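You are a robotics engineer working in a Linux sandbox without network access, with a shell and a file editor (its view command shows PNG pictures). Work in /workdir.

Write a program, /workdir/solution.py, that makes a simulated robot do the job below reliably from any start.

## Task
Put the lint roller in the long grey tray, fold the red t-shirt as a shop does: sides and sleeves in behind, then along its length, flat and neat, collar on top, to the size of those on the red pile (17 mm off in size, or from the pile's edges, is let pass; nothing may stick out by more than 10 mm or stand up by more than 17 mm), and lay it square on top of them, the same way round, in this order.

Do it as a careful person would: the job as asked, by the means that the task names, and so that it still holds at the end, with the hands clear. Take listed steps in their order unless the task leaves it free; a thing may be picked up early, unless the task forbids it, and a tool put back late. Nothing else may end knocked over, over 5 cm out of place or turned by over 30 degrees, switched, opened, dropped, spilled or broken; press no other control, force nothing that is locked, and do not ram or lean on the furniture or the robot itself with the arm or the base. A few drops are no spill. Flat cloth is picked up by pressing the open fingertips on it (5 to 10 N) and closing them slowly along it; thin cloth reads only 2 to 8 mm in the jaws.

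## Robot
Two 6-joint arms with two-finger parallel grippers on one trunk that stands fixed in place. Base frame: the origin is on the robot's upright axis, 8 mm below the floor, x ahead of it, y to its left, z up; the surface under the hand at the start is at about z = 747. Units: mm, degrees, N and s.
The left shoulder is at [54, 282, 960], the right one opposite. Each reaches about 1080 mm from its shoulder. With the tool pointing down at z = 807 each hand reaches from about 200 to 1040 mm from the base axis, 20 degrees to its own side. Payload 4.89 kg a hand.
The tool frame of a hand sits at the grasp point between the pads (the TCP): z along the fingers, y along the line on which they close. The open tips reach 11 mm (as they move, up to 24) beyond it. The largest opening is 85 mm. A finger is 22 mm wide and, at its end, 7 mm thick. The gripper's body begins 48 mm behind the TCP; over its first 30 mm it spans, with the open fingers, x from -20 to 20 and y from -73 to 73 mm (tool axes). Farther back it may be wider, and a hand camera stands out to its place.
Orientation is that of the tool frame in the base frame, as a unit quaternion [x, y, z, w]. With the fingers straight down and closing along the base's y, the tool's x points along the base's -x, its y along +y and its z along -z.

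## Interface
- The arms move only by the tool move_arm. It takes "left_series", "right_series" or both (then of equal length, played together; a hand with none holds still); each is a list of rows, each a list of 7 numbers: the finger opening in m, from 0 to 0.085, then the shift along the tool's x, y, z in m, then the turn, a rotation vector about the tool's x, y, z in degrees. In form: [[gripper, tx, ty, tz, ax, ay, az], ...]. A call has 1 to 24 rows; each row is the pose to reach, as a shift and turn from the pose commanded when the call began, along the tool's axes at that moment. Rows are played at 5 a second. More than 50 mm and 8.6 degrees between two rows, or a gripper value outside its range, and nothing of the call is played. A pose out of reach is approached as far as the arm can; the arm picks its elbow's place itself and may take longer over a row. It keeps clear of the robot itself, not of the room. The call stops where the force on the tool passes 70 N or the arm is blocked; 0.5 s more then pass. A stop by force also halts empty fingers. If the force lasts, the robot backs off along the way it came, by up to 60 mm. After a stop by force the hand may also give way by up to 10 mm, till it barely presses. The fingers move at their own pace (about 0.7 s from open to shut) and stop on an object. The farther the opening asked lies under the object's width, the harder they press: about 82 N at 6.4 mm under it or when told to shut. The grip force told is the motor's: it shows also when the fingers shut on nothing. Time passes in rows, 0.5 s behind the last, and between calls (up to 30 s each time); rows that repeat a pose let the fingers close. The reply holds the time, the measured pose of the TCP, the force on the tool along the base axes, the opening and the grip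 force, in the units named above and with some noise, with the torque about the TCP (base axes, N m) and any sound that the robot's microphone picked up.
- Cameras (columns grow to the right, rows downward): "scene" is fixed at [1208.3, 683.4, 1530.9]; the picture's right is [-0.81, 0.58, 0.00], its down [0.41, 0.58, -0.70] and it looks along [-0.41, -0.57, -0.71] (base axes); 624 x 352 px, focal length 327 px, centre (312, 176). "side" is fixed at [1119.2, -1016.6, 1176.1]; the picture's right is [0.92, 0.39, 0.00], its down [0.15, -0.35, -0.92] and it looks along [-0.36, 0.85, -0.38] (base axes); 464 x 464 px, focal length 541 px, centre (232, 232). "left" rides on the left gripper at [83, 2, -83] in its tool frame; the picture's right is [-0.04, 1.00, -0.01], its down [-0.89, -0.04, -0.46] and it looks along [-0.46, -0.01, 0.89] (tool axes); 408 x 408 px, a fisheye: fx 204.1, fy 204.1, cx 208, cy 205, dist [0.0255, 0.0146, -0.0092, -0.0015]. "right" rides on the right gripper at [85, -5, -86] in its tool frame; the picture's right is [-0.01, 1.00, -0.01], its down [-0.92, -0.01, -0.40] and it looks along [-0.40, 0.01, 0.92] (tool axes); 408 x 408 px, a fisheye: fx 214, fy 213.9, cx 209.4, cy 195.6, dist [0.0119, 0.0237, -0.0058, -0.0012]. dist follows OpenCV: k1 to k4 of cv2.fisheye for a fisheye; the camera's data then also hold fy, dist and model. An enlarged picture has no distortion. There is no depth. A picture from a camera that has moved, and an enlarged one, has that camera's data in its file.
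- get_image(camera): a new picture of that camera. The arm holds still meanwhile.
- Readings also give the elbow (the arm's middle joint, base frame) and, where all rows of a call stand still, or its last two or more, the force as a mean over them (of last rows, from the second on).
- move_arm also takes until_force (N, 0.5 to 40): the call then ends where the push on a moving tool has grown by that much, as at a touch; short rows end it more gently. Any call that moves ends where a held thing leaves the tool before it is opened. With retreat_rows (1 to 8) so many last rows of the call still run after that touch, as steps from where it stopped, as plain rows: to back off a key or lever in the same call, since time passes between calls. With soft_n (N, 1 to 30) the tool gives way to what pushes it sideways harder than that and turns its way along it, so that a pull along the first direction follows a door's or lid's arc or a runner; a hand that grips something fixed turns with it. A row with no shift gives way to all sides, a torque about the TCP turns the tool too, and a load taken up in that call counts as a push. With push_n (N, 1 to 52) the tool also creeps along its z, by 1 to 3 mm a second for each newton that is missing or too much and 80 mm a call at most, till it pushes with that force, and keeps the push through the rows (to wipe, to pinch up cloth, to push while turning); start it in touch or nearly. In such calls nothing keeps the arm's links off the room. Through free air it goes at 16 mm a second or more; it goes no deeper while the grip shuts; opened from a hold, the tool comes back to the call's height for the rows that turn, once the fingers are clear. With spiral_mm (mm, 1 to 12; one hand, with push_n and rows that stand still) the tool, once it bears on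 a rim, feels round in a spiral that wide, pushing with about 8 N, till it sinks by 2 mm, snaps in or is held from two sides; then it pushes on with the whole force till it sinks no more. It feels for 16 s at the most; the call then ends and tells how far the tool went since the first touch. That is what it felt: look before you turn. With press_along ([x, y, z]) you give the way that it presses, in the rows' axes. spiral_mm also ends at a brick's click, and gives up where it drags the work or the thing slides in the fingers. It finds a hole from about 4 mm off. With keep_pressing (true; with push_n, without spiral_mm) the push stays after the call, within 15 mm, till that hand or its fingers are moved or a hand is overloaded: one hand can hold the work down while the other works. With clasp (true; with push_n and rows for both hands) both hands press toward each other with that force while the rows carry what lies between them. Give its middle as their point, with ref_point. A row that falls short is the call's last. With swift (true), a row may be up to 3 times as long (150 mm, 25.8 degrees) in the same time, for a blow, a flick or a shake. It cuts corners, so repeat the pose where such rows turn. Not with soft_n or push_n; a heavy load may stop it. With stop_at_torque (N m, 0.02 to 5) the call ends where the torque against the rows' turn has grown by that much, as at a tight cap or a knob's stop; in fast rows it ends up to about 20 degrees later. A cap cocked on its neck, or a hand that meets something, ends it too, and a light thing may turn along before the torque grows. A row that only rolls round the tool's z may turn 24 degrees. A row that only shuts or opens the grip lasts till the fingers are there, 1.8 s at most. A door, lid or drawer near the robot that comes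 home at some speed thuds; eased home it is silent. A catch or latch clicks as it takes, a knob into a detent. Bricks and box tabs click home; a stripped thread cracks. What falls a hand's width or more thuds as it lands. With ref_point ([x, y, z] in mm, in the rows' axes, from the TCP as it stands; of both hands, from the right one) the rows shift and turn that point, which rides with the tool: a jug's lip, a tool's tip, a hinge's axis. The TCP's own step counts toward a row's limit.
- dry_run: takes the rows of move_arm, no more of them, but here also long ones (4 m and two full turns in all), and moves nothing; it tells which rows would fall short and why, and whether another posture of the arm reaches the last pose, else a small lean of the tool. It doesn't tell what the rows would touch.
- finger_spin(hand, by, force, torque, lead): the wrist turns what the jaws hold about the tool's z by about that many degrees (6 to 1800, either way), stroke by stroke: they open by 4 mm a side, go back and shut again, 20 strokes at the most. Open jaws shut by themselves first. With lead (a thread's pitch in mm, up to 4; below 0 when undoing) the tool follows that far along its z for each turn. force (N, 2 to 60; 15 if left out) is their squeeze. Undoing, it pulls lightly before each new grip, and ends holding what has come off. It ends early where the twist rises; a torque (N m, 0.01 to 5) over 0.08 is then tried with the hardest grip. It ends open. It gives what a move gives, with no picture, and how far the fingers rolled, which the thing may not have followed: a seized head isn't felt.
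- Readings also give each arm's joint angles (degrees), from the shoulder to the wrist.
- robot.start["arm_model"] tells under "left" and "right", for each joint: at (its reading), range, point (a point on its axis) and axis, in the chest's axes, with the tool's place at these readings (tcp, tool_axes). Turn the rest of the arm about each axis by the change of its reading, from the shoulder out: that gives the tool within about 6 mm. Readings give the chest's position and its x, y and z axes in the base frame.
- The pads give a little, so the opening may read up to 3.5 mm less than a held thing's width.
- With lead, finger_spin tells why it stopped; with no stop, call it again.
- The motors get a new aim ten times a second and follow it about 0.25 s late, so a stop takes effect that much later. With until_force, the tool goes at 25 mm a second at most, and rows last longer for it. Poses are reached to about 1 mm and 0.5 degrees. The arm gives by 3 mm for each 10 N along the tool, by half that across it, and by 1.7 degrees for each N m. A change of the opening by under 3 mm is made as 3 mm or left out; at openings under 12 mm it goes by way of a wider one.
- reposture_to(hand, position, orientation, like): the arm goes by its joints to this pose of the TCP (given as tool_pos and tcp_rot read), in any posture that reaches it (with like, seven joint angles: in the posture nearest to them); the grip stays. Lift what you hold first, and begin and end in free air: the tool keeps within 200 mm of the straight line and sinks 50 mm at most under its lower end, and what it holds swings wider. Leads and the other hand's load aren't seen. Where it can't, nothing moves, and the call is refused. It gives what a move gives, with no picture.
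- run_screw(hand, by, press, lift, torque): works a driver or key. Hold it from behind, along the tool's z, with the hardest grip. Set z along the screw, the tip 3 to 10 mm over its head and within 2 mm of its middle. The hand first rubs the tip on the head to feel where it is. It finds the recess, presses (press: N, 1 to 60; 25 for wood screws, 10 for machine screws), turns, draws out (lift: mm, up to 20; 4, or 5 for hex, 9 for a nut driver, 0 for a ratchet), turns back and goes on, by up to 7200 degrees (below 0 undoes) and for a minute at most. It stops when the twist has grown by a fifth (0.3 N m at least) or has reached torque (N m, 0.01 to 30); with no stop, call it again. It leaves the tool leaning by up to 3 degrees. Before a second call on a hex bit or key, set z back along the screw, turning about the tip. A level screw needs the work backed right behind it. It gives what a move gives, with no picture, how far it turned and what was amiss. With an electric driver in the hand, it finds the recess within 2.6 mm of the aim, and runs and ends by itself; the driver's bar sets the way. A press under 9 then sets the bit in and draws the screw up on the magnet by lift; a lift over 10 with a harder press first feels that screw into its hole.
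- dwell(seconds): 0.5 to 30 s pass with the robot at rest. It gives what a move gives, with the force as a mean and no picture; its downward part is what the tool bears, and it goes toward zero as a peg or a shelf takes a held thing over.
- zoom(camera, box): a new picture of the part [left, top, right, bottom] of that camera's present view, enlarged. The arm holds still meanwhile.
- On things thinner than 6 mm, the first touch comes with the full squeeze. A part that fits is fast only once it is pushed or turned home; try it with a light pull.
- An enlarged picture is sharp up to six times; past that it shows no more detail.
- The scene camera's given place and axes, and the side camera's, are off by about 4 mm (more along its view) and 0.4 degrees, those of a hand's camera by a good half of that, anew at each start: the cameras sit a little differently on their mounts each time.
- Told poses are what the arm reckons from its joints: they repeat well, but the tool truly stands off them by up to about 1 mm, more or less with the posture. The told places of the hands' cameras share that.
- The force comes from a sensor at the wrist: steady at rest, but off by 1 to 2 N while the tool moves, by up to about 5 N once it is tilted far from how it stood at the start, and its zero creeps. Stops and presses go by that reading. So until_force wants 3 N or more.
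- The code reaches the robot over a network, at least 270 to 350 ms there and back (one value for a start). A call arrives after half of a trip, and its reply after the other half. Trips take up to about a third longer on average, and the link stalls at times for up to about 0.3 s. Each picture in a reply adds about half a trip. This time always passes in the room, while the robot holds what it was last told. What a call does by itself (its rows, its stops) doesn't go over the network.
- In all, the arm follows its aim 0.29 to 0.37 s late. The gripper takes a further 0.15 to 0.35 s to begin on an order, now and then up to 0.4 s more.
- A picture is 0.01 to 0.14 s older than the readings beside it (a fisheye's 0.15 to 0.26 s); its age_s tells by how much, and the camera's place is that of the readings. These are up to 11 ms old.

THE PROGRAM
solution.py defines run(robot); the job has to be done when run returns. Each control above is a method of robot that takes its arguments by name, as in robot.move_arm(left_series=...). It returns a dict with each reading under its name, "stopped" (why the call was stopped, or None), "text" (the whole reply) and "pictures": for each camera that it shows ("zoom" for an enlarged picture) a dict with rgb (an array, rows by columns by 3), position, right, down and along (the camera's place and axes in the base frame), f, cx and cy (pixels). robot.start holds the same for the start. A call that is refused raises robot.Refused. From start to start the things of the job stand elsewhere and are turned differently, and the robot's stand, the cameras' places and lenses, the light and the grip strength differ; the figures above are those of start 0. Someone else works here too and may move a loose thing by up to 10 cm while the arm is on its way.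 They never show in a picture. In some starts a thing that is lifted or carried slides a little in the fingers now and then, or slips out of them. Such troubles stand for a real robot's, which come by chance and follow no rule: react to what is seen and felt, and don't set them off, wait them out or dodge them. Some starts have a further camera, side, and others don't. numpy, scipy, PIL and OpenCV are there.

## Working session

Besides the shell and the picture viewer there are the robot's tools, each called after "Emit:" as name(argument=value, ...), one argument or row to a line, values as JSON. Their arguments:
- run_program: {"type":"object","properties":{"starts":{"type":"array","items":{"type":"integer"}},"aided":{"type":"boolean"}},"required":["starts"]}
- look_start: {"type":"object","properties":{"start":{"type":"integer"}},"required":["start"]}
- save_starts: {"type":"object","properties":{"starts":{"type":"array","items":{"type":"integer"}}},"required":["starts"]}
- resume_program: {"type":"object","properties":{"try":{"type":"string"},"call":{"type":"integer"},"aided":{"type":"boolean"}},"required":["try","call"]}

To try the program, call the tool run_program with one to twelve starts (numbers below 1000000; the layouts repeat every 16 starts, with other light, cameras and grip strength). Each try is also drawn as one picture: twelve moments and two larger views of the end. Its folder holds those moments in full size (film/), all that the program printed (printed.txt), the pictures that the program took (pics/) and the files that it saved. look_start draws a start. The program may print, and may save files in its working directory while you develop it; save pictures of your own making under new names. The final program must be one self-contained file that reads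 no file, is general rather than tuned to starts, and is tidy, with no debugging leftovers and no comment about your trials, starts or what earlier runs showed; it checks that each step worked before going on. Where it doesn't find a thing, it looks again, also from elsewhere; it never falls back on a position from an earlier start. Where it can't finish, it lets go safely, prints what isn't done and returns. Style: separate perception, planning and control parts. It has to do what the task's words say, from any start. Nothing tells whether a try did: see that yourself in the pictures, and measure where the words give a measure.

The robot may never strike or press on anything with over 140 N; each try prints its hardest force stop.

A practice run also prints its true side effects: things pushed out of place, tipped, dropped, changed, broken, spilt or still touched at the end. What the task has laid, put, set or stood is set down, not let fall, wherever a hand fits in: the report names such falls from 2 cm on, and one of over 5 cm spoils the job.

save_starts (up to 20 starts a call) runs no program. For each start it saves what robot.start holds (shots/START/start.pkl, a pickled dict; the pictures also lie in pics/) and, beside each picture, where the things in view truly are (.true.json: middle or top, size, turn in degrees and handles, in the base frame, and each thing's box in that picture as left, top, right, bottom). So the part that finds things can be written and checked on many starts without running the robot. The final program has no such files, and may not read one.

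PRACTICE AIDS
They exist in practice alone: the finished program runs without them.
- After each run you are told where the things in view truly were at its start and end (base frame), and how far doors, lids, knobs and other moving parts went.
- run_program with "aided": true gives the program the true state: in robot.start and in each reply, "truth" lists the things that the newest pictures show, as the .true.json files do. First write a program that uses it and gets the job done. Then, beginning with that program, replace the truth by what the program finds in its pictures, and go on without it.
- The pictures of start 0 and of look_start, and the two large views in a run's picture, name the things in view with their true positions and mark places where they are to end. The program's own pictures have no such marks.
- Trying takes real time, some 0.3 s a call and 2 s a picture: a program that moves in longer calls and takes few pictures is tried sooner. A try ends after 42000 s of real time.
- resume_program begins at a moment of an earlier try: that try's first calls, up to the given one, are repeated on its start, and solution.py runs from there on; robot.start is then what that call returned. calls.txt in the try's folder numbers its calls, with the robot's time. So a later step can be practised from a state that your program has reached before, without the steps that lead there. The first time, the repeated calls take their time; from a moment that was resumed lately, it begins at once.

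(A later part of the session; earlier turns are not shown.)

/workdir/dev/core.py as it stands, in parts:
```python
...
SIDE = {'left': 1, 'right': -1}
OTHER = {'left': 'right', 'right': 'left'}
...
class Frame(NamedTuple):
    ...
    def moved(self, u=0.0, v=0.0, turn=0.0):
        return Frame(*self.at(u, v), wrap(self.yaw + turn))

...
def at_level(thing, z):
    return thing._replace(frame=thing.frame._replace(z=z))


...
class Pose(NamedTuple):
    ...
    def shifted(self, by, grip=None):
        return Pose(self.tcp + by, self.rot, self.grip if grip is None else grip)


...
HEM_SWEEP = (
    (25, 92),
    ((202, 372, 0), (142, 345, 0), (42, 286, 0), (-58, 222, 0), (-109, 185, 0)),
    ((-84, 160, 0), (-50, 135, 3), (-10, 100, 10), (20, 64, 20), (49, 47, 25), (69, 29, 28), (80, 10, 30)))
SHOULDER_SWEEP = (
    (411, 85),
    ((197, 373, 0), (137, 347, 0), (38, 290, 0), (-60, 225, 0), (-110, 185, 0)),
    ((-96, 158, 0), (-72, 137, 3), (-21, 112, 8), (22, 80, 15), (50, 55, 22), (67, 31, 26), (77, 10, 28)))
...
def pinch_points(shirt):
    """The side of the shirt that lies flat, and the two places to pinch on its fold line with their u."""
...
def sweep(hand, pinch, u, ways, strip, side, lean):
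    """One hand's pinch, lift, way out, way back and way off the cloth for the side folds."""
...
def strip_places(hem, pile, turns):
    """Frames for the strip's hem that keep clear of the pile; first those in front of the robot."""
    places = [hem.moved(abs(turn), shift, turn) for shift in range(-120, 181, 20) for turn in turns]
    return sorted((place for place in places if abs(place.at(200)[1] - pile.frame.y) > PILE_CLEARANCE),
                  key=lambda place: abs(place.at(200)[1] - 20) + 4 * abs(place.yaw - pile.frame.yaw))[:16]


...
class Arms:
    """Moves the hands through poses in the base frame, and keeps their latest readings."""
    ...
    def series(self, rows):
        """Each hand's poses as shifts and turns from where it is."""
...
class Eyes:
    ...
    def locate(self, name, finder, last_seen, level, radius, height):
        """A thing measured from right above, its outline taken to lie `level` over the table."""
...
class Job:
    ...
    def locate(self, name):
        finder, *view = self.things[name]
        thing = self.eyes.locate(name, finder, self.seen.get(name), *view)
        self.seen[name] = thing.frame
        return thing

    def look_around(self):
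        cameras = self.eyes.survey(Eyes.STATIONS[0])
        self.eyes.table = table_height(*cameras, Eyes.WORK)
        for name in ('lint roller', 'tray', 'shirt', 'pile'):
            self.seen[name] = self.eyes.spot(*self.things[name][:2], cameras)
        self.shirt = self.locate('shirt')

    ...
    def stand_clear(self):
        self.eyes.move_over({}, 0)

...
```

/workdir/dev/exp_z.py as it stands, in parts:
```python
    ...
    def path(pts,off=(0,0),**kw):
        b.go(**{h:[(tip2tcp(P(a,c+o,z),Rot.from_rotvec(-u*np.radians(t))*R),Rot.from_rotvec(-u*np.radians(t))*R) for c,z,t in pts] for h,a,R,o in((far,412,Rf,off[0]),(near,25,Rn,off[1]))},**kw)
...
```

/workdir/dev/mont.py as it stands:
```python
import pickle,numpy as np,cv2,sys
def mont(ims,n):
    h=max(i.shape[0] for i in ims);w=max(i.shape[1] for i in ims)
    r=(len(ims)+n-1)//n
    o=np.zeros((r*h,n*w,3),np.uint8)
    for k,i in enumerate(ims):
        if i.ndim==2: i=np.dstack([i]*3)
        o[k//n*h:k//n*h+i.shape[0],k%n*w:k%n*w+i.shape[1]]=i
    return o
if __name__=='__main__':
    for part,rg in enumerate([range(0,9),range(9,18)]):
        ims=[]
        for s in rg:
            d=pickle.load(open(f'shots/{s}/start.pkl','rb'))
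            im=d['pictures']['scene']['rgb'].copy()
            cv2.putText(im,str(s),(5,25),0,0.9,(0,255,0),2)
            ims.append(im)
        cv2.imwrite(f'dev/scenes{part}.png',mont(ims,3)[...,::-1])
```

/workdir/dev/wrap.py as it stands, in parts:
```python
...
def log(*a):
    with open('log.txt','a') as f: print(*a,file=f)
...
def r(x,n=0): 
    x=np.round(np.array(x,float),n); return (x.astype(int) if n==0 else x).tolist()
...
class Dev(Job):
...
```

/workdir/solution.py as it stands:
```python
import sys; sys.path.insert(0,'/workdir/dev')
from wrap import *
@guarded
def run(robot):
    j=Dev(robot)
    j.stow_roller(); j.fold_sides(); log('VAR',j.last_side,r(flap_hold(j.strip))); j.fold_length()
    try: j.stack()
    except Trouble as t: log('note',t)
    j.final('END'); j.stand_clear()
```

```bash
cd /workdir && for s in 316 332; do echo == $s; cut -c1-260 runs/023_start$s/log.txt | grep -v "^ dry" | tail -12; grep -c "^ dry" runs/023_start$s/log.txt; tail -4 runs/023_start$s/moves.txt | cut -c1-420; done; grep "^ dry" runs/023_start316/log.txt | cut -c1-260 | head -8; echo; grep "^ dry" runs/023_start312/log.txt | cut -c1-260 | head -22
```

```text
== 316
    self.carry_cloth(stage(plans, index), speed)
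    ~~~~~~~~~~~~~~~~^^^^^^^^^^^^^^^^^^^^^^^^^^^^
  File "/workdir/dev/core.py", line 985, in carry_cloth
    self.arms.follow(ways, speed)
    ~~~~~~~~~~~~~~~~^^^^^^^^^^^^^
  File "/workdir/dev/core.py", line 729, in follow
    return self.play(rows, **options)
           ~~~~~~~~~^^^^^^^^^^^^^^^^^
  File "/workdir/dev/core.py", line 711, in play
    raise Trouble(f'the arm was stopped: {stopped}')
core.Trouble: the arm was stopped: stopped in row 14 (left hand): the arm was blocked (arm near the other arm); the commanded pose is now the measured one

2
61 [128] rt244 l:[561.8, -81.2, 771.2] g3.6 F[0.6, 0.2, 5.1] r:[928.8, -17.9, 771.2] g4.0 F[0.0, 0.1, 2.1]  
62 [131] rt330 l:[579.7, -210.8, 1138.9] g3.6 F[1.2, 0.1, -0.4] r:[955.9, -153.7, 1137.8] g4.0 F[-0.2, 0.7, -0.8]  
63 [135] rt427 l:[538.2, 99.1, 953.8] g3.6 F[0.8, -0.6, 0.2] r:[912.7, 144.6, 949.2] g3.6 F[0.8, 1.1, -1.6]  
64 [138] rt535 l:[559.5, -77.4, 807.1] g3.6 F[-2.0, -0.1, 0.6] r:[937.4, -22.4, 811.6] g3.6 F[0.4, 0.6, -2.1] stopped in row 14 (left hand): the arm was blocked (arm near the other arm); the commanded pose is now the measured one 
== 332
    self.carry_cloth(stage(plans, index), speed)
    ~~~~~~~~~~~~~~~~^^^^^^^^^^^^^^^^^^^^^^^^^^^^
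  File "/workdir/dev/core.py", line 985, in carry_cloth
    self.arms.follow(ways, speed)
    ~~~~~~~~~~~~~~~~^^^^^^^^^^^^^
  File "/workdir/dev/core.py", line 729, in follow
    return self.play(rows, **options)
           ~~~~~~~~~^^^^^^^^^^^^^^^^^
  File "/workdir/dev/core.py", line 713, in play
    raise FellShort('a hand fell short of its way')
core.FellShort: a hand fell short of its way

15
72 [139] rt257 l:[566.6, -83.6, 771.8] g2.8 F[0.1, -0.3, 5.4] r:[930.9, -19.6, 771.1] g3.1 F[-1.7, 2.9, 3.3]  
73 [144] rt330 l:[591.2, -251.3, 1137.6] g2.5 F[0.8, -0.3, 0.1] r:[966.3, -190.2, 1135.8] g3.1 F[-1.3, 2.8, -1.3]  
74 [147] rt384 l:[545.7, 56.5, 953.5] g2.5 F[0.9, -1.0, 1.3] r:[920.0, 112.5, 950.3] g3.1 F[-0.8, 2.3, -1.2]  
75 [151] rt439 l:[572.4, -118.1, 804.3] g2.5 F[1.1, -0.2, 0.2] r:[945.0, -46.4, 821.4] g3.1 F[-0.4, 2.7, -2.0]  ['right hand out of reach, approached as far as the arm can: row 12 (row 12: the arm would meet the other arm; short by 20.0 mm and 3.0 degrees)']
 dry left hand would fall short: row 14, 15 (row 14: the arm would meet the other arm; short by 3.0 mm and 0.0 degrees; another posture of the arm reaches the last pose) right hand would fall short: row 15 (row 15: the arm would meet the other arm; short by 22
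 dry left hand would fall short: row 14, 15 (row 14: the arm would meet the other arm; short by 12.0 mm and 2.0 degrees; another posture of the arm reaches the last pose) right hand would fall short: row 15 (row 15: the arm would meet the other arm; short by 2

 dry left hand would fall short: row 14, 15 (row 14: the arm would meet the other arm; short by 9.0 mm and 1.0 degrees; another posture of the arm reaches the last pose) right hand would fall short: row 15 (row 15: the arm would meet the other arm; short by 22
 dry left hand would fall short: row 14, 15 (row 14: the arm would meet the other arm; short by 18.0 mm and 3.0 degrees; another posture of the arm reaches the last pose) right hand would fall short: row 14, 15 (row 14: the arm would meet the other arm; short 
 dry left hand would fall short: row 14, 15 (row 14: the arm would meet the other arm; short by 27.0 mm and 4.0 degrees; another posture of the arm reaches the last pose) right hand would fall short: row 14, 15 (row 14: the arm would meet the other arm; short 
 dry left hand would fall short: row 14, 15 (row 14: the arm would meet the other arm; short by 36.0 mm and 5.0 degrees; another posture of the arm reaches the last pose) right hand would fall short: row 14, 15 (row 14: the arm would meet the other arm; short 
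 dry left hand would fall short: row 14, 15 (row 14: the arm would meet the other arm; short by 6.0 mm and 1.0 degrees; another posture of the arm reaches the last pose) right hand would fall short: row 15 (row 15: the arm would meet the other arm; short by 22
 dry left hand would fall short: row 14, 15 (row 14: the arm would meet the other arm; short by 15.0 mm and 2.0 degrees; another posture of the arm reaches the last pose) right hand would fall short: row 15 (row 15: the arm would meet the other arm; short by 2
 dry left hand would fall short: row 14, 15 (row 14: the arm would meet the other arm; short by 24.0 mm and 3.0 degrees; another posture of the arm reaches the last pose) right hand would fall short: row 14 (row 14: the arm would meet the other arm; short by 2
 dry left hand would fall short: row 14, 15 (row 14: the arm would meet the other arm; short by 34.0 mm and 5.0 degrees; another posture of the arm reaches the last pose) right hand would fall short: row 14, 15 (row 14: the arm would meet the other arm; short 
 dry left hand would fall short: row 13, 14, 15 (row 13: the arm would meet the other arm; short by 13.0 mm and 3.0 degrees; another posture of the arm reaches the last pose) right hand would fall short: row 14, 15 (row 14: the arm would meet the other arm; sh
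 dry left hand would fall short: row 14, 15 (row 14: the arm would meet the other arm; short by 4.0 mm and 1.0 degrees; another posture of the arm reaches the last pose) right hand would fall short: row 14, 15 (row 14: the arm would meet the other arm; short b
 dry left hand would fall short: row 15 (row 15: the arm would meet the other arm; short by 17.0 mm and 2.0 degrees; another posture of the arm reaches the last pose) right hand would fall short: row 14, 15, 16, 17 (row 14: the arm would meet the other arm; sh
 dry left hand would fall short: row 14, 15 (row 14: the arm would meet the other arm; short by 13.0 mm and 2.0 degrees; another posture of the arm reaches the last pose) right hand would fall short: row 14, 15 (row 14: the arm would meet the other arm; short 
 dry left hand would fall short: row 5, 6, 13, 14 (row 5: the arm would meet the other arm; short by 38.0 mm and 1.0 degrees; another posture of the arm reaches the last pose) right hand would fall short: row 13, 14 (row 13: the arm would meet the other arm; s
 dry left hand would fall short: row 14, 15 (row 14: the arm would meet the other arm; short by 22.0 mm and 3.0 degrees; another posture of the arm reaches the last pose) right hand would fall short: row 14 (row 14: the arm would meet the other arm; short by 2
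 dry left hand would fall short: row 5, 6, 13, 14 (row 5: the arm would meet the other arm; short by 39.0 mm and 2.0 degrees; another posture of the arm reaches the last pose) right hand would fall short: row 13, 14 (row 13: the arm would meet the other arm; s
 dry left hand would fall short: row 5, 13, 14 (row 5: the arm would meet the other arm; short by 37.0 mm and 0.0 degrees; another posture of the arm reaches the last pose) right hand would fall short: row 13 (row 13: the arm would meet the other arm; short by
 dry left hand would fall short: row 13, 14, 17, 18, 19 (row 13: the arm would meet the other arm; short by 38.0 mm and 8.0 degrees; another posture of the arm reaches the last pose) right hand would fall short: row 13, 14, 15, 16, 17 (row 13: the arm would me
 dry left hand would fall short: row 5, 6, 12, 13 (row 5: the arm would meet the other arm; short by 39.0 mm and 3.0 degrees; another posture of the arm reaches the last pose) right hand would fall short: row 6, 13 (row 6: the arm would meet the other arm; sho
 dry left hand would fall short: row 12, 13 (row 12: the arm would meet the other arm; short by 3.0 mm and 0.0 degrees; another posture of the arm reaches the last pose) right hand would fall short: row 13 (row 13: the arm would meet the other arm; short by 48
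 dry left hand would fall short: row 5, 6, 12, 13 (row 5: the arm would meet the other arm; short by 40.0 mm and 4.0 degrees; another posture of the arm reaches the last pose) right hand would fall short: row 6, 7, 13 (row 6: the arm would meet the other arm; 
 dry left hand would fall short: row 2, 3, 5, 13, 14 (row 2: the arm would meet the other arm; short by 27.0 mm and 0.0 degrees; another posture of the arm reaches the last pose) right hand would fall short: row 14 (row 14: the arm would meet the other arm; sh
```

```bash
cd /workdir && python dev/e.py 022 | grep -E "^(300|296)"; python dev/e.py 021 | grep -E "^(300|296)"
cat > dev/exp_024.py <<'E'
import sys; sys.path.insert(0,'/workdir/dev')
from wrap import *
import core
@guarded
def run(robot):
    j=Dev(robot); j.look_around(); p=j.locate('pile'); pile=at_level(p,j.table+62)
    side,pinches=pinch_points(at_level(j.shirt,j.table+2)); j.stand_clear()
    arms=Arms(robot); arms.reading=j.arms.reading
    hem=pinches[0][0].moved(-pinches[0][1],-side*HEM_SWEEP[0][1])
    log('RES side',side,'hem',r(hem),'pile',r(pile.frame))
    OFF=core.SWEEP_OFF
    for turn in (0,7*side):
      for leans in ((0,26),(0,34),(-8,26)):
        for share in (1,.7):
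            if share<1 and leans!=(0,26): continue
            got=None
            for strip,far in itertools.product(strip_places(hem,pile,(turn,)),SIDE):
                try:
                    sc=lambda w:[(a,h,t*share) for a,h,t in w]
                    core.SWEEP_OFF=sc(OFF); a=sweep(OTHER[far],*pinches[0],[sc(w) for w in HEM_SWEEP[1:]],strip,side,leans[0])
                    core.SWEEP_OFF=OFF; b=sweep(far,*pinches[1],SHOULDER_SWEEP[1:],strip,side,leans[1])
                except Trouble: continue
                got={OTHER[far]:a,far:b}; break
            if not got: log('RES',turn,leans,share,'none'); continue
            for m in range(-20,81,10):
                ways={h:[q.shifted(-m*SIDE[h]*(h!=far)*strip.v) for q in (pl[0],*itertools.chain(*pl[1:]))] for h,pl in got.items()}
                t=robot.dry_run(**arms.series(ways))['text']
                if 'short' in t: break
            import re
            log('RES',turn,leans,share,'y',r(strip.y),far[0],'fails',m,re.findall(r'\(row (\d+): [^;]*?(\w+);',t))
E
cp dev/exp_024.py solution.py
```

```text
296 |433[174,175,170]o1 -1 [34,6] |230[173,179,182]o4 |229[175,184,195]o5 t28 hem[95,8][87,-22] nk[106,-2] [[-104,82],[-112,-78],[98,-90],[92,95]]
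300 |435[198,187,175]o7 -1 [41,9] |222[168,180,196]o8 |228[167,198,213]o11 ! on the pile,but a part of it sticks out t29 hem[93,43][91,-15] nk[103,-9] [[-92,88],[-104,-77],[92,-89],[70,113]]
296 |434[185,179,172]o4 |229[176,181,192]o8 |230[176,184,191]o4 t32 |228[176,186,192]o4 t29 hem[85,25][88,-31] nk[103,4] [[-111,79],[-109,-89],[98,-86],[87,100]]
300 |432[196,179,167]o10 |224[170,173,178]o3 |227[171,189,197]o6 t33 |226[171,183,197]o7 t32 hem[94,32][100,-31] nk[105,-4] [[-100,81],[-103,-80],[96,-93],[91,90]]
```

Emit:
run_program(
  starts=[316,332,300,312,328,319,313,314,292,290,309,318],
  aided=true,
)

```text
start 316: the program ran to its end; ended at 37 s after 51 calls; force stops 0; side effects: none; picture: runs/024_start316/film.png
truly, at the start (base frame, mm): lint roller middle [671.0, 373.0, 765.0], turned 26.0 degrees; roller tray top [898.0, -414.0, 747.0], turned -110.0 degrees; red t-shirt middle [763.0, 28.0, 746.0], its own corners (two of the hem, then the upper outer ends) [[518.0, 169.0, 745.0], [552.0, -163.0, 745.0], [910.0, -200.0, 745.0], [860.0, 280.0, 745.0]], the middle of its top edge [952.0, 61.0, 745.0], 100% lying open; folded red t-shirt middle [648.0, -343.0, 795.0], turned -95.0 degrees; folded red t-shirt middle [646.0, -347.0, 774.0], turned -94.0 degrees; folded red t-shirt middle [652.0, -355.0, 753.0], turned -96.0 degrees
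truly, at the end (base frame, mm): lint roller middle [671.0, 373.0, 765.0], turned 26.0 degrees; roller tray top [898.0, -414.0, 747.0], turned -110.0 degrees; red t-shirt middle [763.0, 28.0, 746.0], its own corners (two of the hem, then the upper outer ends) [[518.0, 169.0, 745.0], [552.0, -163.0, 745.0], [910.0, -200.0, 745.0], [860.0, 280.0, 745.0]], the middle of its top edge [952.0, 61.0, 745.0], 100% lying open; folded red t-shirt middle [648.0, -343.0, 795.0], turned -95.0 degrees; folded red t-shirt middle [646.0, -347.0, 774.0], turned -94.0 degrees; folded red t-shirt middle [652.0, -355.0, 753.0], turned -96.0 degrees

start 332: the program ran to its end; ended at 47 s after 71 calls; force stops 0; side effects: none; picture: runs/024_start332/film.png
truly, at the start (base frame, mm): lint roller middle [671.0, 373.0, 765.0], turned 26.0 degrees; roller tray top [898.0, -414.0, 747.0], turned -110.0 degrees; red t-shirt middle [763.0, 28.0, 746.0], its own corners (two of the hem, then the upper outer ends) [[518.0, 169.0, 745.0], [552.0, -163.0, 745.0], [910.0, -200.0, 745.0], [860.0, 280.0, 745.0]], the middle of its top edge [952.0, 61.0, 745.0], 100% lying open; folded red t-shirt middle [648.0, -343.0, 795.0], turned -95.0 degrees; folded red t-shirt middle [646.0, -347.0, 774.0], turned -94.0 degrees; folded red t-shirt middle [652.0, -355.0, 753.0], turned -96.0 degrees
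truly, at the end (base frame, mm): lint roller middle [671.0, 373.0, 765.0], turned 26.0 degrees; roller tray top [898.0, -414.0, 747.0], turned -110.0 degrees; red t-shirt middle [763.0, 28.0, 746.0], its own corners (two of the hem, then the upper outer ends) [[518.0, 169.0, 745.0], [552.0, -163.0, 745.0], [910.0, -200.0, 745.0], [860.0, 280.0, 745.0]], the middle of its top edge [952.0, 61.0, 745.0], 100% lying open; folded red t-shirt middle [648.0, -343.0, 795.0], turned -95.0 degrees; folded red t-shirt middle [646.0, -347.0, 774.0], turned -94.0 degrees; folded red t-shirt middle [652.0, -355.0, 753.0], turned -96.0 degrees

start 300: the program ran to its end; ended at 37 s after 50 calls; force stops 0; side effects: none; picture: runs/024_start300/film.png
truly, at the start (base frame, mm): lint roller middle [671.0, 373.0, 765.0], turned 26.0 degrees; roller tray top [898.0, -414.0, 747.0], turned -110.0 degrees; red t-shirt middle [763.0, 28.0, 746.0], its own corners (two of the hem, then the upper outer ends) [[518.0, 169.0, 745.0], [552.0, -163.0, 745.0], [910.0, -200.0, 745.0], [860.0, 280.0, 745.0]], the middle of its top edge [952.0, 61.0, 745.0], 100% lying open; folded red t-shirt middle [648.0, -343.0, 795.0], turned -95.0 degrees; folded red t-shirt middle [646.0, -347.0, 774.0], turned -94.0 degrees; folded red t-shirt middle [652.0, -355.0, 753.0], turned -96.0 degrees; long grey tray middle [898.0, -414.0, 755.0], turned -110.0 degrees
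truly, at the end (base frame, mm): lint roller middle [671.0, 373.0, 765.0], turned 26.0 degrees; roller tray top [898.0, -414.0, 747.0], turned -110.0 degrees; red t-shirt middle [763.0, 28.0, 746.0], its own corners (two of the hem, then the upper outer ends) [[518.0, 169.0, 745.0], [552.0, -163.0, 745.0], [910.0, -200.0, 745.0], [860.0, 280.0, 745.0]], the middle of its top edge [952.0, 61.0, 745.0], 100% lying open; folded red t-shirt middle [648.0, -343.0, 795.0], turned -95.0 degrees; folded red t-shirt middle [646.0, -347.0, 774.0], turned -94.0 degrees; folded red t-shirt middle [652.0, -355.0, 753.0], turned -96.0 degrees

start 312: the program ran to its end; ended at 42 s after 66 calls; force stops 0; side effects: none; picture: runs/024_start312/film.png
truly, at the start (base frame, mm): lint roller middle [711.0, 377.0, 765.0], turned -70.0 degrees; roller tray top [940.0, -331.0, 748.0], turned -83.0 degrees; red t-shirt middle [769.0, 39.0, 747.0], its own corners (two of the hem, then the upper outer ends) [[516.0, 172.0, 746.0], [567.0, -158.0, 747.0], [923.0, -187.0, 746.0], [865.0, 287.0, 745.0]], the middle of its top edge [958.0, 65.0, 762.0], 100% lying open; folded red t-shirt middle [685.0, -410.0, 796.0], turned -93.0 degrees; folded red t-shirt middle [684.0, -416.0, 775.0], turned -92.0 degrees; folded red t-shirt middle [690.0, -424.0, 754.0], turned -95.0 degrees; long grey tray middle [940.0, -331.0, 757.0], turned -83.0 degrees
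truly, at the end (base frame, mm): lint roller middle [711.0, 377.0, 765.0], turned -70.0 degrees; roller tray top [940.0, -331.0, 748.0], turned -83.0 degrees; red t-shirt middle [769.0, 39.0, 747.0], its own corners (two of the hem, then the upper outer ends) [[516.0, 172.0, 746.0], [567.0, -158.0, 747.0], [923.0, -187.0, 746.0], [865.0, 287.0, 745.0]], the middle of its top edge [958.0, 65.0, 762.0], 100% lying open; folded red t-shirt middle [685.0, -410.0, 796.0], turned -93.0 degrees; folded red t-shirt middle [684.0, -416.0, 775.0], turned -92.0 degrees; folded red t-shirt middle [690.0, -424.0, 754.0], turned -95.0 degrees

start 328: the program ran to its end; ended at 38 s after 55 calls; force stops 0; side effects: none; picture: runs/024_start328/film.png
truly, at the start (base frame, mm): lint roller middle [711.0, 377.0, 765.0], turned -70.0 degrees; roller tray top [940.0, -331.0, 748.0], turned -83.0 degrees; red t-shirt middle [769.0, 39.0, 747.0], its own corners (two of the hem, then the upper outer ends) [[516.0, 172.0, 746.0], [567.0, -158.0, 747.0], [923.0, -187.0, 746.0], [865.0, 287.0, 745.0]], the middle of its top edge [958.0, 65.0, 762.0], 100% lying open; folded red t-shirt middle [685.0, -410.0, 796.0], turned -93.0 degrees; folded red t-shirt middle [684.0, -416.0, 775.0], turned -92.0 degrees; folded red t-shirt middle [690.0, -424.0, 754.0], turned -95.0 degrees; child shirts carton middle [1047.0, 459.0, 839.0], turned -83.0 degrees
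truly, at the end (base frame, mm): lint roller middle [711.0, 377.0, 765.0], turned -70.0 degrees; roller tray top [940.0, -331.0, 748.0], turned -83.0 degrees; red t-shirt middle [769.0, 39.0, 747.0], its own corners (two of the hem, then the upper outer ends) [[516.0, 172.0, 746.0], [567.0, -158.0, 747.0], [923.0, -187.0, 746.0], [865.0, 287.0, 745.0]], the middle of its top edge [958.0, 65.0, 762.0], 100% lying open; folded red t-shirt middle [685.0, -410.0, 796.0], turned -93.0 degrees; folded red t-shirt middle [684.0, -416.0, 775.0], turned -92.0 degrees; folded red t-shirt middle [690.0, -424.0, 754.0], turned -95.0 degrees

start 319: the program ran to its end; ended at 31 s after 52 calls; force stops 0; side effects: none; picture: runs/024_start319/film.png
truly, at the start (base frame, mm): lint roller middle [733.0, 326.0, 769.0], turned 88.0 degrees; roller tray top [893.0, -474.0, 751.0], turned -95.0 degrees; red t-shirt middle [786.0, -39.0, 750.0], its own corners (two of the hem, then the upper outer ends) [[555.0, 125.0, 749.0], [559.0, -209.0, 749.0], [912.0, -277.0, 749.0], [906.0, 201.0, 749.0]], the middle of its top edge [979.0, -21.0, 749.0], 100% lying open; folded red t-shirt middle [617.0, -436.0, 799.0], turned -100.0 degrees; folded red t-shirt middle [615.0, -439.0, 778.0], turned -99.0 degrees; folded red t-shirt middle [620.0, -448.0, 757.0], turned -102.0 degrees; long grey tray middle [893.0, -474.0, 760.0], turned -95.0 degrees
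truly, at the end (base frame, mm): lint roller middle [733.0, 326.0, 769.0], turned 88.0 degrees; roller tray top [893.0, -474.0, 751.0], turned -95.0 degrees; red t-shirt middle [786.0, -39.0, 750.0], its own corners (two of the hem, then the upper outer ends) [[555.0, 125.0, 749.0], [559.0, -209.0, 749.0], [912.0, -277.0, 749.0], [906.0, 201.0, 749.0]], the middle of its top edge [979.0, -21.0, 749.0], 100% lying open; folded red t-shirt middle [617.0, -436.0, 799.0], turned -100.0 degrees; folded red t-shirt middle [615.0, -439.0, 778.0], turned -99.0 degrees; folded red t-shirt middle [620.0, -448.0, 757.0], turned -102.0 degrees

start 313: the program ran to its end; ended at 41 s after 68 calls; force stops 0; side effects: none; picture: runs/024_start313/film.png
truly, at the start (base frame, mm): lint roller middle [704.0, 385.0, 760.0], turned 137.0 degrees; roller tray top [848.0, -425.0, 742.0], turned -103.0 degrees; red t-shirt middle [766.0, -12.0, 742.0], its own corners (two of the hem, then the upper outer ends) [[719.0, 66.0, 757.0], [524.0, -167.0, 743.0], [870.0, -264.0, 741.0], [877.0, 241.0, 741.0]], the middle of its top edge [961.0, -12.0, 740.0], 94% lying open; folded red t-shirt middle [583.0, -360.0, 790.0], turned -93.0 degrees; folded red t-shirt middle [584.0, -358.0, 769.0], turned -91.0 degrees; folded red t-shirt middle [589.0, -365.0, 748.0], turned -94.0 degrees; long grey tray middle [848.0, -425.0, 751.0], turned -103.0 degrees
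truly, at the end (base frame, mm): lint roller middle [704.0, 385.0, 760.0], turned 137.0 degrees; roller tray top [848.0, -425.0, 742.0], turned -103.0 degrees; red t-shirt middle [766.0, -12.0, 742.0], its own corners (two of the hem, then the upper outer ends) [[719.0, 66.0, 757.0], [524.0, -167.0, 743.0], [870.0, -264.0, 741.0], [877.0, 241.0, 741.0]], the middle of its top edge [961.0, -12.0, 740.0], 94% lying open; folded red t-shirt middle [583.0, -360.0, 790.0], turned -93.0 degrees; folded red t-shirt middle [584.0, -358.0, 769.0], turned -91.0 degrees; folded red t-shirt middle [589.0, -365.0, 748.0], turned -94.0 degrees

start 314: the program ran to its end; ended at 27 s after 28 calls; force stops 0; side effects: none; picture: runs/024_start314/film.png
truly, at the start (base frame, mm): lint roller middle [798.0, 410.0, 758.0], turned -66.0 degrees; roller tray top [866.0, -378.0, 740.0], turned -98.0 degrees; red t-shirt middle [776.0, 45.0, 739.0], its own corners (two of the hem, then the upper outer ends) [[641.0, 146.0, 754.0], [533.0, -102.0, 738.0], [874.0, -213.0, 739.0], [902.0, 290.0, 738.0]], the middle of its top edge [977.0, 33.0, 738.0], 100% lying open; folded red t-shirt middle [610.0, -330.0, 788.0], turned -92.0 degrees; folded red t-shirt middle [611.0, -327.0, 767.0], turned -91.0 degrees; folded red t-shirt middle [617.0, -335.0, 746.0], turned -94.0 degrees; long grey tray middle [866.0, -378.0, 749.0], turned -98.0 degrees; child shirts carton middle [1003.0, -514.0, 830.0], turned -98.0 degrees
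truly, at the end (base frame, mm): lint roller middle [798.0, 410.0, 758.0], turned -66.0 degrees; roller tray top [866.0, -378.0, 740.0], turned -98.0 degrees; red t-shirt middle [776.0, 45.0, 739.0], its own corners (two of the hem, then the upper outer ends) [[641.0, 146.0, 754.0], [533.0, -102.0, 738.0], [874.0, -213.0, 739.0], [902.0, 290.0, 738.0]], the middle of its top edge [977.0, 33.0, 738.0], 100% lying open; folded red t-shirt middle [610.0, -330.0, 788.0], turned -92.0 degrees; folded red t-shirt middle [611.0, -327.0, 767.0], turned -91.0 degrees; folded red t-shirt middle [617.0, -335.0, 746.0], turned -94.0 degrees

start 292: the program ran to its end; ended at 34 s after 60 calls; force stops 0; side effects: none; picture: runs/024_start292/film.png
truly, at the start (base frame, mm): lint roller middle [738.0, 365.0, 757.0], turned 130.0 degrees; roller tray top [848.0, -448.0, 739.0], turned -102.0 degrees; red t-shirt middle [759.0, -25.0, 738.0], its own corners (two of the hem, then the upper outer ends) [[535.0, 152.0, 737.0], [519.0, -180.0, 738.0], [861.0, -282.0, 738.0], [885.0, 222.0, 738.0]], the middle of its top edge [961.0, -34.0, 737.0], 100% lying open; folded red t-shirt middle [589.0, -410.0, 787.0], turned -100.0 degrees; folded red t-shirt middle [587.0, -412.0, 766.0], turned -99.0 degrees; folded red t-shirt middle [592.0, -420.0, 745.0], turned -102.0 degrees; long grey tray middle [848.0, -448.0, 748.0], turned -102.0 degrees
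truly, at the end (base frame, mm): lint roller middle [738.0, 365.0, 757.0], turned 130.0 degrees; roller tray top [848.0, -448.0, 739.0], turned -102.0 degrees; red t-shirt middle [759.0, -25.0, 738.0], its own corners (two of the hem, then the upper outer ends) [[535.0, 152.0, 737.0], [519.0, -180.0, 738.0], [861.0, -282.0, 738.0], [885.0, 222.0, 738.0]], the middle of its top edge [961.0, -34.0, 737.0], 100% lying open; folded red t-shirt middle [589.0, -410.0, 787.0], turned -100.0 degrees; folded red t-shirt middle [587.0, -412.0, 766.0], turned -99.0 degrees; folded red t-shirt middle [592.0, -420.0, 745.0], turned -102.0 degrees

start 290: the program ran to its end; ended at 38 s after 76 calls; force stops 0; side effects: none; picture: runs/024_start290/film.png
truly, at the start (base frame, mm): lint roller middle [849.0, 359.0, 757.0], turned 35.0 degrees; roller tray top [836.0, -448.0, 740.0], turned -103.0 degrees; red t-shirt middle [733.0, -27.0, 738.0], its own corners (two of the hem, then the upper outer ends) [[503.0, 142.0, 738.0], [500.0, -191.0, 738.0], [845.0, -281.0, 739.0], [850.0, 224.0, 739.0]], the middle of its top edge [936.0, -29.0, 737.0], 100% lying open; folded red t-shirt middle [559.0, -439.0, 788.0], turned -92.0 degrees; folded red t-shirt middle [561.0, -436.0, 767.0], turned -91.0 degrees; folded red t-shirt middle [567.0, -444.0, 746.0], turned -93.0 degrees; long grey tray middle [836.0, -448.0, 748.0], turned -103.0 degrees
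truly, at the end (base frame, mm): lint roller middle [849.0, 359.0, 757.0], turned 35.0 degrees; roller tray top [836.0, -448.0, 740.0], turned -103.0 degrees; red t-shirt middle [733.0, -27.0, 738.0], its own corners (two of the hem, then the upper outer ends) [[503.0, 142.0, 738.0], [500.0, -191.0, 738.0], [845.0, -281.0, 739.0], [850.0, 224.0, 739.0]], the middle of its top edge [936.0, -29.0, 737.0], 100% lying open; folded red t-shirt middle [559.0, -439.0, 788.0], turned -92.0 degrees; folded red t-shirt middle [561.0, -436.0, 767.0], turned -91.0 degrees; folded red t-shirt middle [567.0, -444.0, 746.0], turned -93.0 degrees

start 309: the program ran to its end; ended at 36 s after 58 calls; force stops 0; side effects: none; picture: runs/024_start309/film.png
truly, at the start (base frame, mm): lint roller middle [746.0, 235.0, 751.0], turned -117.0 degrees; roller tray top [874.0, -539.0, 734.0], turned -101.0 degrees; red t-shirt middle [773.0, -73.0, 733.0], its own corners (two of the hem, then the upper outer ends) [[543.0, 96.0, 732.0], [539.0, -237.0, 733.0], [885.0, -326.0, 733.0], [890.0, 179.0, 733.0]], the middle of its top edge [975.0, -75.0, 732.0], 100% lying open; folded red t-shirt middle [614.0, -380.0, 782.0], turned -94.0 degrees; folded red t-shirt middle [616.0, -379.0, 761.0], turned -93.0 degrees; folded red t-shirt middle [619.0, -387.0, 740.0], turned -95.0 degrees; long grey tray middle [874.0, -539.0, 742.0], turned -101.0 degrees
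truly, at the end (base frame, mm): lint roller middle [746.0, 235.0, 751.0], turned -117.0 degrees; roller tray top [874.0, -539.0, 734.0], turned -101.0 degrees; red t-shirt middle [773.0, -73.0, 733.0], its own corners (two of the hem, then the upper outer ends) [[543.0, 96.0, 732.0], [539.0, -237.0, 733.0], [885.0, -326.0, 733.0], [890.0, 179.0, 733.0]], the middle of its top edge [975.0, -75.0, 732.0], 100% lying open; folded red t-shirt middle [614.0, -380.0, 782.0], turned -94.0 degrees; folded red t-shirt middle [616.0, -379.0, 761.0], turned -93.0 degrees; folded red t-shirt middle [619.0, -387.0, 740.0], turned -95.0 degrees

start 318: the program ran to its end; ended at 35 s after 58 calls; force stops 0; side effects: none; picture: runs/024_start318/film.png
truly, at the start (base frame, mm): lint roller middle [796.0, 436.0, 772.0], turned -153.0 degrees; roller tray top [856.0, -381.0, 753.0], turned -86.0 degrees; red t-shirt middle [793.0, 48.0, 752.0], its own corners (two of the hem, then the upper outer ends) [[560.0, 213.0, 751.0], [562.0, -120.0, 752.0], [909.0, -203.0, 752.0], [905.0, 301.0, 752.0]], the middle of its top edge [995.0, 50.0, 751.0], 100% lying open; folded red t-shirt middle [626.0, -388.0, 801.0], turned -94.0 degrees; folded red t-shirt middle [626.0, -388.0, 780.0], turned -93.0 degrees; folded red t-shirt middle [630.0, -395.0, 759.0], turned -96.0 degrees
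truly, at the end (base frame, mm): lint roller middle [796.0, 436.0, 772.0], turned -153.0 degrees; roller tray top [856.0, -381.0, 753.0], turned -86.0 degrees; red t-shirt middle [793.0, 48.0, 752.0], its own corners (two of the hem, then the upper outer ends) [[560.0, 213.0, 751.0], [562.0, -120.0, 752.0], [909.0, -203.0, 752.0], [905.0, 301.0, 752.0]], the middle of its top edge [995.0, 50.0, 751.0], 100% lying open; folded red t-shirt middle [626.0, -388.0, 801.0], turned -94.0 degrees; folded red t-shirt middle [626.0, -388.0, 780.0], turned -93.0 degrees; folded red t-shirt middle [630.0, -395.0, 759.0], turned -96.0 degrees
```

```bash
cd /workdir && for d in runs/024_*; do echo == ${d##*start}; grep -E "RES|Error" $d/log.txt | sed 's/RES //; s/, /,/g' | cut -c1-110; done
```

```text
== 290
side 1 hem [499,-27,738,-1] pile [558,-439,798,-1]
0 (0,26) 1 y 13 l fails 40 []
0 (0,26) 0.7 y 13 l fails 40 []
0 (0,34) 1 y 13 l fails 40 []
0 (-8,26) 1 y 13 l fails 30 []
7 (0,26) 1 y -7 l fails 80 []
7 (0,26) 0.7 y -7 l fails 80 []
7 (0,34) 1 y -7 l fails 80 [('16','arm')]
7 (-8,26) 1 y -7 l fails 40 []
== 292
side 1 hem [524,-16,739,-3] pile [585,-411,799,-9]
0 (0,26) 1 y 24 l fails 30 []
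0 (0,26) 0.7 y 24 l fails 30 []
0 (0,34) 1 y 24 l fails 30 [('16','arm')]
0 (-8,26) 1 y 24 l fails 30 []
7 (0,26) 1 y 3 l fails 40 []
7 (0,26) 0.7 y 3 l fails 40 []
7 (0,34) 1 y 3 l fails 40 []
7 (-8,26) 1 y 3 l fails 30 []
== 300
side -1 hem [529,7,748,9] pile [647,-344,808,-4]
0 (0,26) 1 y -52 r fails 10 [('15','arm')]
0 (0,26) 0.7 y -52 r fails 20 []
0 (0,34) 1 y -13 r fails 10 [('16','arm')]
0 (-8,26) 1 y -52 r fails 10 [('16','arm')]
-7 (0,26) 1 y -31 r fails 30 []
-7 (0,26) 0.7 y -31 r fails 30 []
-7 (0,34) 1 y 8 r fails 30 []
-7 (-8,26) 1 y -31 r fails 30 []
== 309
side 1 hem [542,-74,734,-1] pile [615,-380,794,-3]
0 (0,26) 1 y 26 l fails 30 []
0 (0,26) 0.7 y 26 l fails 30 []
0 (0,34) 1 y 26 l fails 30 [('16','arm')]
0 (-8,26) 1 y 26 l fails 30 []
7 (0,26) 1 y 6 l fails 30 []
7 (0,26) 0.7 y 6 l fails 30 []
7 (0,34) 1 y 6 l fails 30 []
7 (-8,26) 1 y 6 l fails 40 []
== 312
side -1 hem [540,8,752,10] pile [685,-407,812,-2]
0 (0,26) 1 y 166 l fails 80 [('9','arm')]
0 (0,26) 0.7 y 166 l fails 80 [('9','arm')]
0 (0,34) 1 y -11 r fails 10 [('16','arm')]
0 (-8,26) 1 y 166 l fails 50 []
-7 (0,26) 1 y -69 r fails 20 [('15','arm'),('16','arm')]
-7 (0,26) 0.7 y -69 r fails 30 []
-7 (0,34) 1 y -10 r fails 30 [('16','arm')]
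-7 (-8,26) 1 y 187 l fails 30 []
== 313
side -1 hem [530,-4,744,-1] pile [582,-363,804,-1]
0 (0,26) 1 y -4 r fails 40 []
0 (0,26) 0.7 y -4 r fails 40 []
0 (0,34) 1 y 16 r fails 40 []
0 (-8,26) 1 y -4 r fails 30 []
-7 (0,26) 1 y 16 r fails 40 []
-7 (0,26) 0.7 y 16 r fails 40 []
-7 (0,34) 1 y 56 r fails 80 []
-7 (-8,26) 1 y 16 r fails 40 []
== 314
side -1 hem [551,64,744,-3] pile [607,-333,804,-1]
0 (0,26) 1 none
0 (0,26) 0.7 none
0 (0,34) 1 y 24 r fails 50 []
0 (-8,26) 1 none
-7 (0,26) 1 none
-7 (0,26) 0.7 none
-7 (0,34) 1 y 43 r fails 80 []
-7 (-8,26) 1 none
== 316
side -1 hem [529,7,744,8] pile [649,-344,804,-4]
0 (0,26) 1 y -33 r fails 10 [('16','arm')]
0 (0,26) 0.7 y -33 r fails 30 []
0 (0,34) 1 y -13 r fails 10 [('16','arm')]
0 (-8,26) 1 y -33 r fails 10 [('16','arm')]
-7 (0,26) 1 y -32 r fails 30 []
-7 (0,26) 0.7 y -32 r fails 30 []
-7 (0,34) 1 y 8 r fails 30 []
-7 (-8,26) 1 y -32 r fails 30 []
== 318
side 1 hem [557,49,753,0] pile [625,-385,813,-3]
0 (0,26) 1 y 49 l fails 30 []
0 (0,26) 0.7 y 49 l fails 30 []
0 (0,34) 1 y 29 l fails 30 [('16','arm')]
0 (-8,26) 1 y 49 l fails 30 [('16','arm')]
7 (0,26) 1 y 49 l fails 30 []
7 (0,26) 0.7 y 49 l fails 30 []
7 (0,34) 1 y -11 l fails 40 []
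7 (-8,26) 1 y 49 l fails 30 []
== 319
side -1 hem [551,-40,749,3] pile [616,-436,809,-9]
0 (0,26) 1 y -60 r fails 10 [('17','arm'),('16','arm')]
0 (0,26) 0.7 y -60 r fails 40 [('6','arm')]
0 (0,34) 1 y -1 r fails 30 []
0 (-8,26) 1 none
-7 (0,26) 1 y -40 r fails 30 []
-7 (0,26) 0.7 y -40 r fails 30 []
-7 (0,34) 1 y 0 r fails 40 []
-7 (-8,26) 1 y -40 r fails 40 []
== 328
side -1 hem [543,7,751,10] pile [686,-411,811,-2]
0 (0,26) 1 y 184 l fails 60 []
0 (0,26) 0.7 y 184 l fails 60 []
0 (0,34) 1 y -13 r fails 10 [('16','arm')]
0 (-8,26) 1 y 184 l fails 40 []
-7 (0,26) 1 y -71 r fails 20 [('16','arm'),('16','arm')]
-7 (0,26) 0.7 y -71 r fails 30 []
-7 (0,34) 1 y -12 r fails 30 [('16','arm')]
-7 (-8,26) 1 none
== 332
side -1 hem [536,7,751,10] pile [645,-342,811,-4]
0 (0,26) 1 y 165 l fails 80 []
0 (0,26) 0.7 y 165 l fails 80 []
0 (0,34) 1 y -13 r fails 10 [('16','arm')]
0 (-8,26) 1 y 165 l fails 50 []
-7 (0,26) 1 y 186 l fails 50 []
-7 (0,26) 0.7 y 186 l fails 50 []
-7 (0,34) 1 y 8 r fails 30 []
-7 (-8,26) 1 y 186 l fails 30 []
```

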